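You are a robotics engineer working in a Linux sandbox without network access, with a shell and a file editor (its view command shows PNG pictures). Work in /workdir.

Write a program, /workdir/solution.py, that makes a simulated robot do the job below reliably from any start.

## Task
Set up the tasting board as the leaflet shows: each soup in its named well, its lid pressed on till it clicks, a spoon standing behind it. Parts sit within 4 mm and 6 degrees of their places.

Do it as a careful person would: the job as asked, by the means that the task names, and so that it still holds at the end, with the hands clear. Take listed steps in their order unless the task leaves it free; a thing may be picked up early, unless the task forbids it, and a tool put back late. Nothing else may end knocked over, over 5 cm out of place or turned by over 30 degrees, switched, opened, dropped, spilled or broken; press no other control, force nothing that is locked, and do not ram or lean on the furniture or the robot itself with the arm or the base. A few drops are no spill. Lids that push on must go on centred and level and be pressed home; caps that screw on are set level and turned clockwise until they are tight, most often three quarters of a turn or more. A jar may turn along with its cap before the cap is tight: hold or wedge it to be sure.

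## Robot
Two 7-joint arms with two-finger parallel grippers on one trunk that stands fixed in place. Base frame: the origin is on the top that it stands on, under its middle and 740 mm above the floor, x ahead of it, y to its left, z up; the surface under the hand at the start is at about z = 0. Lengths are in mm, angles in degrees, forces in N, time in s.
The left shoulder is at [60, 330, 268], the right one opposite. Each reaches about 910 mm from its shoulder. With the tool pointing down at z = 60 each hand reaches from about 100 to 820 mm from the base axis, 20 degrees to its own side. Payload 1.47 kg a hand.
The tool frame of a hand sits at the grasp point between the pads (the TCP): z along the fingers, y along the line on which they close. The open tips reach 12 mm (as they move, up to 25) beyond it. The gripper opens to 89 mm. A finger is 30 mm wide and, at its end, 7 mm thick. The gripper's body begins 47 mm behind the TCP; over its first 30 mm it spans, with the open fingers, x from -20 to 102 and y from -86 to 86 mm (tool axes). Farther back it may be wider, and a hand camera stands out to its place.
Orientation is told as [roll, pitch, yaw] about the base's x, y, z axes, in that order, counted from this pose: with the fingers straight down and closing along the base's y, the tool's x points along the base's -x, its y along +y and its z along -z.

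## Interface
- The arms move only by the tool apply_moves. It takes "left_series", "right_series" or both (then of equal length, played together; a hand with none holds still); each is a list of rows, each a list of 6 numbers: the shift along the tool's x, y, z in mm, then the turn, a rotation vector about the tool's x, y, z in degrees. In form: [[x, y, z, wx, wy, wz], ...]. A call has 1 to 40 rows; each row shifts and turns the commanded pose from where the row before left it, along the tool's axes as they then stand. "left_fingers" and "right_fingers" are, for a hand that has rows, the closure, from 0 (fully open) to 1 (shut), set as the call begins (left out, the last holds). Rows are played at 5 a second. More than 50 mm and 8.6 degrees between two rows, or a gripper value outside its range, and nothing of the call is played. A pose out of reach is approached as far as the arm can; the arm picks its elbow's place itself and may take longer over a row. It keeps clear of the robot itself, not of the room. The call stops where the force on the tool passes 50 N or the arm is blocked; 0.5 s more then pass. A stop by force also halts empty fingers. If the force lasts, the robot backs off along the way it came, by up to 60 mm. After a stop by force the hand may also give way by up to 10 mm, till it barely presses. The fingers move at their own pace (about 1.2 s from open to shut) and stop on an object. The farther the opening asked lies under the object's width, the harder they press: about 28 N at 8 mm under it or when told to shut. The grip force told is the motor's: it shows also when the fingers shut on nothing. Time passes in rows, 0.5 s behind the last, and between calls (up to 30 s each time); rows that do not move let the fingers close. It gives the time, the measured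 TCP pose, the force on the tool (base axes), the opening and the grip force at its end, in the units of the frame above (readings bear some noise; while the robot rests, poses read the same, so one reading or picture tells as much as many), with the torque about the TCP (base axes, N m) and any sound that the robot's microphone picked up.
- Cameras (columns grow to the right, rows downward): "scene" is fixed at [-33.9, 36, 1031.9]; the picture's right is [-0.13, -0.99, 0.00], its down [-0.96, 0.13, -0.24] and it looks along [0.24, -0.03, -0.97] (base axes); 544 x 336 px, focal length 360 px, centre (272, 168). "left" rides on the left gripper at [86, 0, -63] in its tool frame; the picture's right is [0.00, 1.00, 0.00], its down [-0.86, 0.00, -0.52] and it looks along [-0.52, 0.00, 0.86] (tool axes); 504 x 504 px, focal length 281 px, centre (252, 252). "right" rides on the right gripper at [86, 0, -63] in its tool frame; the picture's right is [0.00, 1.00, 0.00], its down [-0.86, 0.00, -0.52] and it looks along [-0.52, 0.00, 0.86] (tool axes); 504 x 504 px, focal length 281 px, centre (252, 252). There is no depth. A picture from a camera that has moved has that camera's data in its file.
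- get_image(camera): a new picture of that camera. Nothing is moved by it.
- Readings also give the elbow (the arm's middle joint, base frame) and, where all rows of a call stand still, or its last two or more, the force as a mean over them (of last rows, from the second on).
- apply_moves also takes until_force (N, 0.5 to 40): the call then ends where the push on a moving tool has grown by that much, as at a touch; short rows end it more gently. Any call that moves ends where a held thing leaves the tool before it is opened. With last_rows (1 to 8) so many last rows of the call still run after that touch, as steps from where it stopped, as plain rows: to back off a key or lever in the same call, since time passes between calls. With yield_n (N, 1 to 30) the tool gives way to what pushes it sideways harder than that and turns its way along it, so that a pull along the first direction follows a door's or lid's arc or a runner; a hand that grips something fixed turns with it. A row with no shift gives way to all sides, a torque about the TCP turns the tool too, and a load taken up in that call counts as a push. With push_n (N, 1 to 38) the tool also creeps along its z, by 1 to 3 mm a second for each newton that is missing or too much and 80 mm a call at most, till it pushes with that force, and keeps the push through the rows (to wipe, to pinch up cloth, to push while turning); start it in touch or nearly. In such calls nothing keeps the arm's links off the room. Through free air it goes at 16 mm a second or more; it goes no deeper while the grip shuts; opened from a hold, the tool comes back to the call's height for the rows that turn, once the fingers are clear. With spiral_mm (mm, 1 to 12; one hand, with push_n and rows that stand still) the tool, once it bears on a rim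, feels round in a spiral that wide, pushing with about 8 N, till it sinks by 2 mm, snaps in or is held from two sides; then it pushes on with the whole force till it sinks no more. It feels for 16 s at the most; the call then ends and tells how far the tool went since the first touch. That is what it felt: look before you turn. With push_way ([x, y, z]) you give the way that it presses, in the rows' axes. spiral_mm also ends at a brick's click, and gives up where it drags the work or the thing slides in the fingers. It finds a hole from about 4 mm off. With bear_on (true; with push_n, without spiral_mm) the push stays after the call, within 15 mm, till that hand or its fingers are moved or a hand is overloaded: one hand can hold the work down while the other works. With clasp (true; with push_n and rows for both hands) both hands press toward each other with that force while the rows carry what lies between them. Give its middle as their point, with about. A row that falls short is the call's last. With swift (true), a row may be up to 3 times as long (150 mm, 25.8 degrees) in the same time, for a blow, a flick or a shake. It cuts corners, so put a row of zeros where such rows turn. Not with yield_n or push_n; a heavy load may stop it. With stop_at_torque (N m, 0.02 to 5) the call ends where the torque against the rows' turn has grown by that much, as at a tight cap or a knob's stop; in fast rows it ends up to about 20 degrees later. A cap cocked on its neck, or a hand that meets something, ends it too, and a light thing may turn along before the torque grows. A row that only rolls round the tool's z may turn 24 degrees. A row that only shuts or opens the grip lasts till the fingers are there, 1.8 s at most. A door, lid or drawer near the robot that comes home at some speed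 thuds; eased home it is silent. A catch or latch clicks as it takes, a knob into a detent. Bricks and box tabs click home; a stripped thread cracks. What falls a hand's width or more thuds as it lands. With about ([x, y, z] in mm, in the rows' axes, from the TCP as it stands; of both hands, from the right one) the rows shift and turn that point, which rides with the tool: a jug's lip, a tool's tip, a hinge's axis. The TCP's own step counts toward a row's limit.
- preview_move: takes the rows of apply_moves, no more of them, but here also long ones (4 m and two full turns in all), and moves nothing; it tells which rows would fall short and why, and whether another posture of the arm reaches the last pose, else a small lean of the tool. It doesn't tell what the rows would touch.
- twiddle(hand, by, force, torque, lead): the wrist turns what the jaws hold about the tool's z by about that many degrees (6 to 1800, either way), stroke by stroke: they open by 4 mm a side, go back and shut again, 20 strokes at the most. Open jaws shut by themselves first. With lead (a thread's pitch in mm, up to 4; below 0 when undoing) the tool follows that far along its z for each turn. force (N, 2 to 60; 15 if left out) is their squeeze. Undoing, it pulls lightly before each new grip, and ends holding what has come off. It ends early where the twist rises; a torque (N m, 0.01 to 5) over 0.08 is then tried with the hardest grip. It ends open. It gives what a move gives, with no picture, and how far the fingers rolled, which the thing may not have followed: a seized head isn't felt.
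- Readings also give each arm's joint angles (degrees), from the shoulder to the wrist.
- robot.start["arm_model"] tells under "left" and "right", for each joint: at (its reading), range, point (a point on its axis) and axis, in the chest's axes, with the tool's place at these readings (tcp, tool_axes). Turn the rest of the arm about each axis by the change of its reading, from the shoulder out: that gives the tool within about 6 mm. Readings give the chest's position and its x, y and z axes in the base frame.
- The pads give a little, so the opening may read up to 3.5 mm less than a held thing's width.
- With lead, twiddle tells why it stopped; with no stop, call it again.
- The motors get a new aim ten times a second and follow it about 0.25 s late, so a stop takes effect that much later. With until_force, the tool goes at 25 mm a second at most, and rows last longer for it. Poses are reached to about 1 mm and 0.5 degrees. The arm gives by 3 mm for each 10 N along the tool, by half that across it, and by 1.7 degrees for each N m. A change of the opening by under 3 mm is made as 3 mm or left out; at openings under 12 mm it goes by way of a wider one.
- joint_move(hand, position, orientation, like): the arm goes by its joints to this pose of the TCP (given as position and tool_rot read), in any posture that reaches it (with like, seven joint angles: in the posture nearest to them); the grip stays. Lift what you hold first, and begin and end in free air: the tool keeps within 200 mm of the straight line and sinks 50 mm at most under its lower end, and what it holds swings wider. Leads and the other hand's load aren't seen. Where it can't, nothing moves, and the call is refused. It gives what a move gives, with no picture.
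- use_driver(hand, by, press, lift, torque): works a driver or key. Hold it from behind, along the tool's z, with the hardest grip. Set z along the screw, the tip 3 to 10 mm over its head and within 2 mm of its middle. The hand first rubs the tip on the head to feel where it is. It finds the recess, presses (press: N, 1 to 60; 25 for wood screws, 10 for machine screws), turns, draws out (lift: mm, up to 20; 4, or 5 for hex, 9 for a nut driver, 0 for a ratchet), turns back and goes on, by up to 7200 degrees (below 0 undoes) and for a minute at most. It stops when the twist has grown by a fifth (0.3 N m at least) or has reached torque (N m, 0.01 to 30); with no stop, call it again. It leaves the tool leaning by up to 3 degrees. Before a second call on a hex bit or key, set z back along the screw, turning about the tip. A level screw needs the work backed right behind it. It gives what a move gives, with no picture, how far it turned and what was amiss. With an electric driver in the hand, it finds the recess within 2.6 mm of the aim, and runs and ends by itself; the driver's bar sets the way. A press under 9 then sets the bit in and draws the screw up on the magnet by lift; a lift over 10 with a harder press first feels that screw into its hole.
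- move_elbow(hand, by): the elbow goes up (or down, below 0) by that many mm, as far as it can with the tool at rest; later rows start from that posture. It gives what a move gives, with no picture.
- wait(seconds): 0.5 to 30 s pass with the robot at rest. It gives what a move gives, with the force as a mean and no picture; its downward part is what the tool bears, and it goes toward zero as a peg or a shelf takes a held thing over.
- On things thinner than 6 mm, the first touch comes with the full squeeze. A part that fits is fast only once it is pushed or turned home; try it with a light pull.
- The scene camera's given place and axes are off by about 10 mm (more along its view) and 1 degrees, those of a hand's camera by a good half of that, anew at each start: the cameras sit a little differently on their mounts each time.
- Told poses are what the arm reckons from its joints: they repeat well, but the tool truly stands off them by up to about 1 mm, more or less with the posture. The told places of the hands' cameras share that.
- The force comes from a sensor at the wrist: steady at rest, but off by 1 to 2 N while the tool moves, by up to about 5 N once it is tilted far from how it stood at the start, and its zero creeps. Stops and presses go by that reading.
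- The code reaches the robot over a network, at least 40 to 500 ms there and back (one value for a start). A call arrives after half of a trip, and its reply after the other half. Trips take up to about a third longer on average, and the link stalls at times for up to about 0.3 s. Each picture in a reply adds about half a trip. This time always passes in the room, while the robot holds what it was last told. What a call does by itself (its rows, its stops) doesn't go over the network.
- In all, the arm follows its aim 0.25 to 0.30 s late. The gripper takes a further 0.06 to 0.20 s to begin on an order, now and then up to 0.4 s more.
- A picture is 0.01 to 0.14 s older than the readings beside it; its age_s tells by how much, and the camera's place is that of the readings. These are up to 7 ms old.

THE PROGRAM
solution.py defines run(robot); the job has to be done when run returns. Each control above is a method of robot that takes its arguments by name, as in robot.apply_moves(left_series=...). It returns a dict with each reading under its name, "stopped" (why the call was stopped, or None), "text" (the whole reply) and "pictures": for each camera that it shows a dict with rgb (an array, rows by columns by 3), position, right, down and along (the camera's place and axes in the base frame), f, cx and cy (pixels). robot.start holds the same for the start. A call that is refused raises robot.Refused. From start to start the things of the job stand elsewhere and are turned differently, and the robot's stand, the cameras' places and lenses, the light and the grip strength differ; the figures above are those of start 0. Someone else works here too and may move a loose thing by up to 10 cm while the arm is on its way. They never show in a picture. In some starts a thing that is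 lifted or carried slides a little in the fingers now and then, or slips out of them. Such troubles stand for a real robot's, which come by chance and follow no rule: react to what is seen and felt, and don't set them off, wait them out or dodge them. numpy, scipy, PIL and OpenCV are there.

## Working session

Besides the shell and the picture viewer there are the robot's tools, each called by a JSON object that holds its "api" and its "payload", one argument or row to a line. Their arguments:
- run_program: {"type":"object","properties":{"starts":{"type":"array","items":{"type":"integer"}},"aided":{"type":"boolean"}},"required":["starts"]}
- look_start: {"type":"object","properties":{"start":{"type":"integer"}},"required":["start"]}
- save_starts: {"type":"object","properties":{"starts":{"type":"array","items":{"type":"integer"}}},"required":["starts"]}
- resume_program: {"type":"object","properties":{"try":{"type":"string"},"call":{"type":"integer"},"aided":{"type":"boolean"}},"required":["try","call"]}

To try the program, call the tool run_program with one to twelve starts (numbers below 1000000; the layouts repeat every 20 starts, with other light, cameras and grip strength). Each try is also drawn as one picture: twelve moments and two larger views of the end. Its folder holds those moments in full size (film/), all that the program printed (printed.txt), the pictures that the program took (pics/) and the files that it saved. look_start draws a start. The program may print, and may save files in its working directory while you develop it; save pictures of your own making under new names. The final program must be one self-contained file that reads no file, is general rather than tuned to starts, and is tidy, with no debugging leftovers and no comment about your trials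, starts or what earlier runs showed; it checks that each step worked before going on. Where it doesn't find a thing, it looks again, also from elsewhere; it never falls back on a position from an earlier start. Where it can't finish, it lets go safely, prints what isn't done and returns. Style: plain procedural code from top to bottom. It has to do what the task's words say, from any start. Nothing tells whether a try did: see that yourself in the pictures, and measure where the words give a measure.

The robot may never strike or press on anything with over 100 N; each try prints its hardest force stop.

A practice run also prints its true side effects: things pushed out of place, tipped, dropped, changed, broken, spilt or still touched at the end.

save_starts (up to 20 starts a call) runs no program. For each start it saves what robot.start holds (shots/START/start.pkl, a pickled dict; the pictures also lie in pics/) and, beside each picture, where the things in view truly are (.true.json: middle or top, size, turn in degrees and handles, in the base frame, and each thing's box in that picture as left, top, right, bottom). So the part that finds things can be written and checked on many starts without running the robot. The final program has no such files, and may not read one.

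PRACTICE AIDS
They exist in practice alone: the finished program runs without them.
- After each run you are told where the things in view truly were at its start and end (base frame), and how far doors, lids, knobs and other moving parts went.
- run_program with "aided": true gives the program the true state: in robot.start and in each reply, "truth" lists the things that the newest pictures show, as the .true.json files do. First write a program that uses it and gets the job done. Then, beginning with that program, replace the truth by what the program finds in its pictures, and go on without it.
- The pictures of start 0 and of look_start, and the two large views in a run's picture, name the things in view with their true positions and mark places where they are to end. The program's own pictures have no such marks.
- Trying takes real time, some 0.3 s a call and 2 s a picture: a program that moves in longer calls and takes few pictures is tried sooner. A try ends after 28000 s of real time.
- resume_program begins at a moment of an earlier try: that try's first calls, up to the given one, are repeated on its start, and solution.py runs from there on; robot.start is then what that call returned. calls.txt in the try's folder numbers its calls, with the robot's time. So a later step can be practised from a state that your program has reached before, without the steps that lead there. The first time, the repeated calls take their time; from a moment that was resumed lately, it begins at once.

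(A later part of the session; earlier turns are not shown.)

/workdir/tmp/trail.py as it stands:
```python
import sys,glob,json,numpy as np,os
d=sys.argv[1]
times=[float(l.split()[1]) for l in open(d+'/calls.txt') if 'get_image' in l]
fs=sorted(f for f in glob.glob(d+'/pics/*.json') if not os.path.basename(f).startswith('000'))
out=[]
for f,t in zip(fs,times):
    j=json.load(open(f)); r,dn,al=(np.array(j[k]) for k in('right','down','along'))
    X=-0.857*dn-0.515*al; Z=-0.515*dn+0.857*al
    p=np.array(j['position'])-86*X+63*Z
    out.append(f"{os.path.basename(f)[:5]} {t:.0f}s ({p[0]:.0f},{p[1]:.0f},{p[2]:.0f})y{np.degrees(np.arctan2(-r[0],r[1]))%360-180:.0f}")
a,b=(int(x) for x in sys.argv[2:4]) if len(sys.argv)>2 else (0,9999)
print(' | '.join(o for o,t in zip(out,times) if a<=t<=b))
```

```bash
cd /workdir && for s in 143 146 152; do echo "=== $s"; python3 tmp/trail.py runs/073_start$s; done; for d in runs/073_*; do echo $d $(wc -l < $d/calls.txt) $(tail -1 $d/calls.txt) elbow:$(grep -c move_elbow $d/calls.txt); done
```

```text
=== 143
005_r 7s (371,49,310)y-180 | 009_r 12s (334,-31,140)y-180 | 011_r 16s (301,-71,141)y101 | 014_r 21s (252,-43,141)y21 | 016_r 24s (341,-72,301)y30 | 019_r 28s (381,-211,300)y90 | 024_l 37s (370,50,310)y-177 | 026_l 41s (326,5,140)y177 | 029_l 45s (299,48,140)y-103 | 031_l 49s (251,28,140)y-22 | 034_l 53s (340,50,299)y-30 | 036_l 57s (379,190,299)y-90 | 040_l 63s (226,228,100)y-0 | 043_l 65s (227,228,80)y-0 | 052_l 77s (318,113,92)y-0 | 059_l 86s (317,113,114)y-0 | 063_l 92s (285,447,102)y-75 | 065_l 94s (286,448,82)y-75 | 075_l 111s (319,32,92)y-75 | 082_l 120s (317,32,115)y-75 | 086_l 127s (114,28,100)y15 | 088_l 129s (115,28,81)y15 | 097_l 143s (318,-47,91)y-75 | 102_l 150s (319,-47,104)y-75 | 108_l 157s (319,-47,118)y-75 | 114_l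 164s (319,-46,98)y-75 | 128_r 194s (318,-8,220)y177 | 130_r 196s (318,-48,180)y173 | 133_r 200s (319,-48,180)y87 | 135_r 204s (319,-48,180)y3 | 138_r 208s (319,-48,180)y-77 | 143_l 224s (343,390,180)y-113 | 145_l 228s (344,390,180)y-28 | 147_l 232s (344,390,180)y57 | 150_l 236s (343,390,181)y137 | 152_l 243s (346,390,135)y137 | 154_l 248s (346,390,136)y57 | 157_l 252s (347,390,135)y-28 | 159_l 256s (346,390,135)y-113 | 162_l 262s (346,411,103)y-75 | 164_l 265s (346,411,82)y-75 | 173_l 282s (318,-47,92)y-75 | 179_l 290s (317,-47,114)y-75 | 182_l 295s (402,298,101)y-75 | 185_l 298s (403,299,81)y-75 | 193_l 315s (318,-126,92)y-90 | 199_l 324s (318,-127,114)y-90 | 205_r 334s (290,-231,88)y90 | 207_r 336s (290,-231,67)y90 | 215_r 352s (316,112,119)y90 | 221_r 361s (317,113,116)y90 | 235_r 387s (144,-143,89)y90 | 237_r 390s (144,-140,69)y90 | 245_r 404s (319,32,121)y90 | 251_r 412s (318,34,116)y90 | 265_r 438s (272,-353,90)y-75 | 267_r 441s (273,-351,71)y-75 | 274_r 459s (319,-52,123)y-75 | 281_r 467s (320,-52,117)y-75 | 293_r 492s (109,-225,90)y75 | 295_r 494s (110,-220,71)y75 | 302_r 509s (320,-124,124)y75 | 309_r 517s (320,-121,117)y75 | 319_r 537s (408,-348,134)y-84 | 321_r 539s (407,-350,114)y-84 | 329_r 556s (370,112,119)y-90 | 333_r 561s (361,113,96)y-90 | 342_r 574s (370,114,138)y-90 | 345_r 582s (393,-220,134)y96 | 347_r 584s (395,-219,113)y96 | 354_r 598s (370,32,119)y90 | 359_r 603s (362,34,95)y90 | 367_r 615s (370,34,138)y90 | 370_r 619s (399,-262,134)y96 | 372_r 622s (399,-262,113)y96 | 380_r 636s (370,-48,120)y90 | 384_r 641s (361,-48,96)y90 | 392_r 653s (371,-48,138)y90 | 395_r 657s (404,-306,134)y96 | 397_r 659s (403,-306,113)y96 | 405_r 672s (369,-128,121)y90 | 409_r 677s (362,-128,95)y90 | 417_r 689s (369,-128,138)y90 | 419_r 692s (369,32,150)y90 | 429_r 712s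 (369,31,151)y90 | 431_r 714s (369,-48,151)y90 | 440_r 730s (369,-49,151)y90 | 450_r 749s (368,-49,151)y90 | 452_r 751s (368,-129,151)y90 | 454_r 754s (368,-209,151)y90 | 456_r 757s (368,31,151)y90 | 458_r 760s (368,-49,151)y90 | 460_r 762s (368,-129,151)y90 | 462_r 765s (368,-209,151)y90 | 466_r 774s (319,-9,291)y176
=== 146
005_r 6s (370,49,310)y180 | 008_r 10s (429,67,140)y179 | 011_r 14s (393,30,140)y100 | 013_r 18s (351,56,140)y19 | 016_r 21s (340,27,301)y30 | 018_r 25s (380,-113,300)y90 | 022_l 32s (370,50,310)y-177 | 025_l 35s (430,127,140)y-163 | 027_l 39s (383,153,140)y-83 | 030_l 43s (348,115,140)y-3 | 032_l 46s (340,149,300)y-30 | 035_l 49s (381,288,299)y-90 | 038_l 52s (445,307,100)y-60 | 041_l 55s (446,308,81)y-60 | 049_l 65s (418,214,92)y-60 | 057_l 72s (417,214,114)y-60 | 060_l 76s (212,187,100)y-75 | 063_l 78s (212,188,81)y-75 | 072_l 90s (418,134,92)y-75 | 079_l 98s (418,133,114)y-75 | 083_l 102s (309,273,101)y-45 | 085_l 104s (310,272,81)y-45 | 094_l 117s (417,54,93)y-60 | 101_l 125s (417,53,114)y-60 | 107_r 136s (521,196,100)y180 | 110_r 139s (521,195,81)y180 | 118_r 152s (417,-28,93)y105 | 125_r 160s (418,-31,113)y105 | 129_r 164s (243,-131,88)y90 | 131_r 166s (243,-132,68)y90 | 143_r 185s (418,92,220)y175 | 147_l 192s (419,214,181)y-143 | 150_l 196s (419,214,181)y-58 | 152_l 200s (419,213,181)y27 | 154_l 204s (419,214,181)y107 | 157_l 212s (379,149,136)y96 | 159_l 216s (379,148,136)y15 | 161_l 219s (379,148,136)y-70 | 164_l 223s (379,149,136)y-155 | 166_l 228s (263,30,181)y179 | 168_l 233s (265,31,181)y-96 | 171_l 237s (264,31,181)y-11 | 173_l 241s (264,31,181)y69 | 175_l 249s (259,-11,136)y65 | 178_l 253s (259,-11,136)y-15 | 180_l 257s (259,-11,137)y-100 | 182_l 262s (258,-11,136)y175 | 188_r 273s (257,-13,88)y90 | 190_r 276s (256,-16,68)y90 | 198_r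 290s (418,210,119)y90 | 205_r 297s (418,210,117)y90 | 216_r 312s (364,-220,87)y75 | 218_r 314s (364,-220,68)y75 | 226_r 330s (417,130,120)y75 | 232_r 337s (418,130,117)y75 | 243_r 352s (395,-128,86)y90 | 245_r 354s (393,-128,66)y90 | 252_r 365s (419,52,118)y90 | 259_r 372s (418,50,117)y90 | 272_r 393s (192,-241,90)y30 | 274_r 396s (192,-243,71)y30 | 282_r 409s (420,-23,124)y75 | 288_r 417s (421,-23,118)y75 | 300_r 434s (529,-166,134)y89 | 302_r 436s (528,-165,113)y89 | 309_r 450s (469,210,122)y90 | 313_r 455s (460,209,96)y90 | 322_r 466s (468,210,138)y90 | 325_r 470s (527,-209,131)y89 | 327_r 473s (528,-209,112)y89 | 335_r 486s (468,132,117)y90 | 339_r 491s (459,131,93)y90 | 347_r 502s (468,130,135)y90 | 350_r 507s (527,-253,132)y89 | 352_r 509s (527,-254,112)y89 | 360_r 523s (468,51,118)y90 | 364_r 527s (460,51,95)y90 | 372_r 538s (468,51,137)y90 | 376_r 542s (527,-298,132)y89 | 378_r 544s (527,-297,113)y89 | 385_r 557s (468,-28,118)y90 | 389_r 562s (460,-29,94)y90 | 398_r 573s (469,-29,137)y90 | 400_r 576s (469,131,151)y90 | 402_r 578s (469,51,150)y90 | 411_r 597s (469,52,151)y90 | 421_r 616s (469,52,151)y90 | 423_r 618s (469,-28,150)y90 | 433_r 638s (469,-28,151)y90 | 442_r 657s (469,-28,151)y90 | 444_r 659s (469,-108,151)y90 | 455_r 675s (470,-108,151)y90 | 464_r 689s (470,-108,151)y90 | 466_r 692s (469,133,153)y90 | 468_r 695s (469,52,151)y90 | 470_r 697s (469,-27,151)y90 | 472_r 699s (470,-108,151)y90 | 477_r 707s (419,93,291)y175
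=== 152
003_r 5s (371,50,310)y180 | 007_r 10s (380,76,140)y-176 | 010_r 14s (348,32,140)y104 | 012_r 18s (303,56,140)y24 | 015_r 21s (341,32,300)y30 | 017_r 25s (381,-109,300)y90 | 021_l 33s (370,50,310)y-177 | 024_l 36s (377,123,140)y-168 | 026_l 40s (335,152,140)y-88 | 029_l 45s (298,117,140)y-8 | 031_l 48s (340,152,300)y-30 | 034_l 52s (380,291,299)y-90 | 042_l 61s (131,204,100)y-45 | 044_l 63s (131,205,80)y-45 | 053_l 77s (367,212,91)y-165 | 061_l 85s (368,213,114)y-165 | 065_l 91s (298,397,100)y-90 | 067_l 93s (299,397,81)y-90 | 077_l 107s (368,134,92)y-90 | 084_l 116s (367,132,114)y-90 | 088_l 126s (254,313,100)y135 | 090_l 128s (255,314,82)y135 | 099_l 144s (369,54,92)y105 | 106_l 152s (367,52,112)y105 | 109_l 159s (259,87,100)y0 | 112_l 161s (258,86,81)y0 | 120_l 173s (370,-27,92)y-60 | 126_l 182s (367,-28,114)y-60 | 132_r 192s (345,-234,88)y75 | 134_r 195s (346,-235,68)y75 | 143_r 212s (368,213,122)y75 | 149_r 220s (367,212,117)y75 | 162_r 240s (242,84,87)y165 | 168_r 251s (142,-122,89)y90 | 170_r 253s (143,-123,68)y90 | 178_r 269s (368,133,120)y90 | 184_r 276s (369,135,117)y90 | 194_r 290s (369,-137,87)y150 | 196_r 292s (370,-137,67)y150 | 204_r 304s (370,52,119)y105 | 210_r 312s (369,51,117)y105 | 221_r 328s (213,-257,91)y45 | 227_r 338s (245,-210,89)y60 | 230_r 342s (265,-181,87)y75 | 232_r 344s (265,-181,67)y75 | 240_r 356s (369,-29,119)y75 | 246_r 364s (368,-27,117)y75 | 257_r 380s (452,-154,135)y106 | 259_r 382s (452,-155,115)y106 | 267_r 397s (418,213,121)y90 | 271_r 402s (411,213,97)y90 | 279_r 414s (419,213,139)y90 | 283_r 418s (464,-196,135)y106 | 285_r 421s (464,-196,115)y106 | 292_r 435s (419,132,121)y91 | 297_r 441s (410,132,97)y91 | 305_r 452s (419,132,139)y90 | 308_r 457s (475,-239,135)y106 | 310_r 460s (475,-239,114)y106 | 318_r 473s (418,53,122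)y90 | 322_r 479s (411,53,97)y90 | 331_r 490s (419,53,139)y90 | 334_r 495s (487,-281,135)y106 | 336_r 497s (487,-280,115)y106 | 343_r 510s (419,-27,120)y90 | 347_r 515s (411,-26,99)y90 | 356_r 527s (419,-27,140)y90 | 358_r 530s (418,134,149)y90 | 360_r 532s (418,53,150)y90 | 370_r 551s (419,54,150)y90 | 379_r 570s (419,54,151)y90 | 381_r 572s (418,-27,150)y90 | 384_r 575s (419,-106,150)y90 | 394_r 592s (419,-106,151)y90 | 396_r 595s (418,134,150)y90 | 398_r 598s (418,53,151)y90 | 400_r 600s (419,-27,151)y90 | 402_r 603s (419,-106,151)y90 | 407_r 612s (368,92,291)y179
runs/073_start141 374 374 622.6 s get_image elbow:0
runs/073_start142 580 580 1032.6 s get_image elbow:0
runs/073_start143 417 417 774.0 s get_image elbow:0
runs/073_start144 313 313 561.0 s get_image elbow:0
runs/073_start145 313 313 548.2 s get_image elbow:0
runs/073_start146 427 427 707.4 s get_image elbow:0
runs/073_start147 334 334 567.4 s get_image elbow:0
runs/073_start148 311 311 544.1 s get_image elbow:0
runs/073_start149 325 325 454.6 s get_image elbow:0
runs/073_start150 659 659 1171.7 s get_image elbow:0
runs/073_start151 339 339 620.8 s get_image elbow:0
runs/073_start152 362 362 612.1 s get_image elbow:0
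```

```bash
cd /workdir && sed -n 108,150p runs/073_start141/calls.txt | tr '\n' ';'; echo; grep -n "def put_lid\|def press\|def seat\|def click\|def set_" solution.py
```

```text
108 192.4 s apply_moves;109 193.9 s apply_moves;110 196.1 s apply_moves;111 197.1 s preview_move;112 199.0 s apply_moves;113 205.6 s apply_moves;114 206.0 s get_image;115 207.6 s apply_moves;116 209.3 s apply_moves;117 210.7 s apply_moves;118 212.2 s apply_moves;119 213.4 s apply_moves;120 213.8 s get_image;121 215.9 s apply_moves;122 217.0 s apply_moves;123 218.4 s apply_moves;124 219.8 s apply_moves;125 221.9 s apply_moves;126 223.9 s apply_moves;127 225.6 s apply_moves;128 228.6 s apply_moves;129 231.6 s joint_move;130 232.2 s preview_move;131 236.2 s apply_moves;132 236.5 s get_image;133 238.8 s apply_moves;134 239.1 s get_image;135 241.6 s apply_moves;136 243.1 s apply_moves;137 245.3 s apply_moves;138 246.4 s preview_move;139 248.2 s apply_moves;140 253.2 s apply_moves;141 253.6 s get_image;142 255.2 s apply_moves;143 256.9 s apply_moves;144 258.4 s apply_moves;145 259.6 s apply_moves;146 260.9 s apply_moves;147 261.1 s get_image;148 263.1 s apply_moves;149 264.1 s apply_moves;150 265.6 s apply_moves;
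232:def set_fingers(robot, hand, width):
1256:def press_lid(robot, hand, flange):
1277:def clicked():
1281:def set_spoon(robot, hand, put, held, hole):
```

```bash
cd /workdir && python3 - <<'E'
from PIL import Image, ImageDraw
import glob
sel=[(142,'098'),(142,'135'),(142,'352'),(142,'374'),(143,'102'),(143,'114'),(143,'133'),(146,'143'),(146,'178'),(150,'059'),(150,'082'),(150,'234')]
W=Image.new('RGB',(4*400,3*400))
for i,(s,n) in enumerate(sel):
    f=[x for x in glob.glob(f'runs/073_start{s}/pics/{n}_*.png')][0]
    im=Image.open(f).convert('RGB').resize((400,400)); ImageDraw.Draw(im).text((4,4),f'{s} {n}',fill=(255,255,0))
    W.paste(im,(400*(i%4),400*(i//4)))
W.save('tmp/last_events.png')
E
sed -n 1256,1282p solution.py
```

```text
def press_lid(robot, hand, flange):
    """Lets go of the lid, sees that it lies centred on its cup, and presses on its top with shut
    fingers, harder and harder. Tells whether it has clicked."""
    set_fingers(robot, hand, 44)
    rise(robot, hand, flange[2] + 60)
    lid, share = best_fit(look(robot, hand), "lid", flange, NEARBY, (3, 3, 3, 0, 0))
    if share < 0.55 or gap(lid, flange) > 2.5 or lid[2] > flange[2] + 3.5:
        return False
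    over = np.r_[lid[:3], 0, aim[hand][0][4]]
    move(robot, hand, [raised(over, 60)], 20, width=0)
    move(robot, hand, [raised(over, 50)], 10)
    lower(robot, hand, raised(over, 28), 4)
    touch = aim[hand][0]
    for force in (12, 20, 27, 33, 38):
        if not clicked():
            move(robot, hand, [touch], rest=5, push_n=force)
    rise(robot, hand, flange[2] + 60, 15)
    aim[hand] = measured(hand)
    return clicked()


def clicked():
    return any("snap" in sound or "click" in sound for sound in sounds)


def set_spoon(robot, hand, put, held, hole):
    """Rests the spoon's end on the board beside the hole, where the picture shows exactly how far
```

View /workdir/tmp/last_events.png

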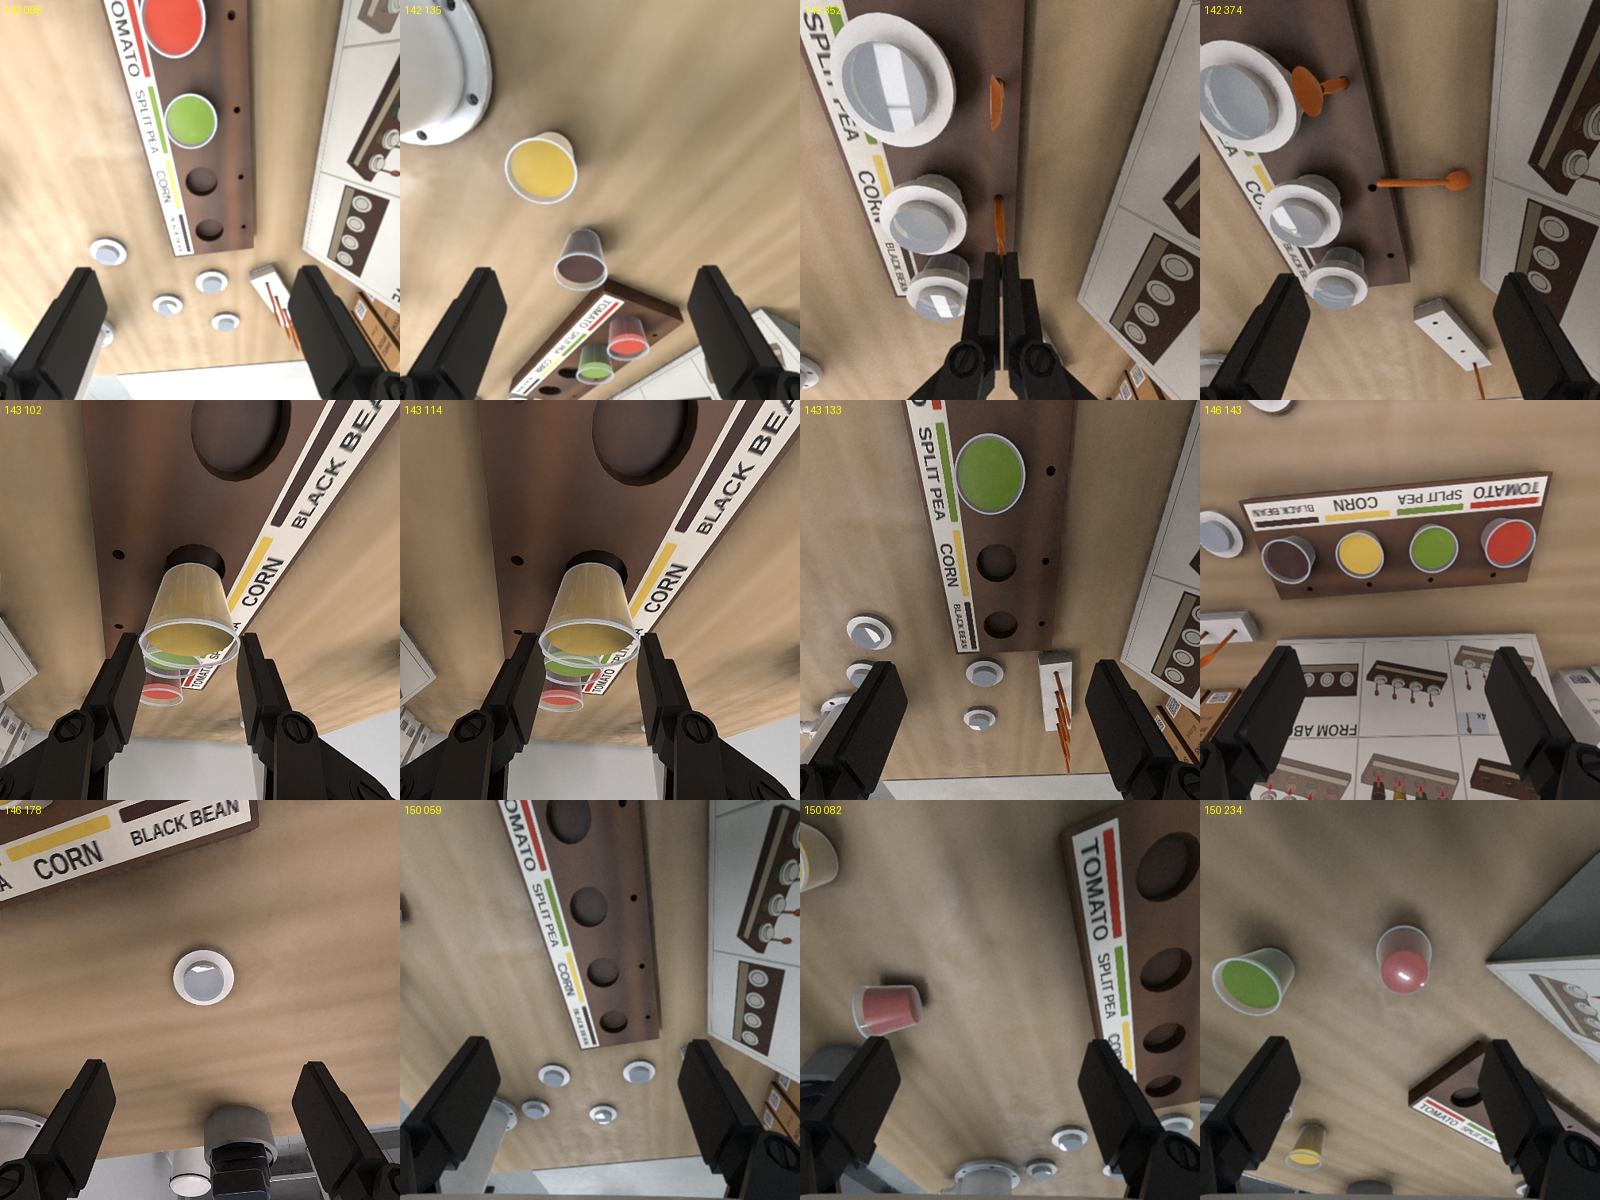

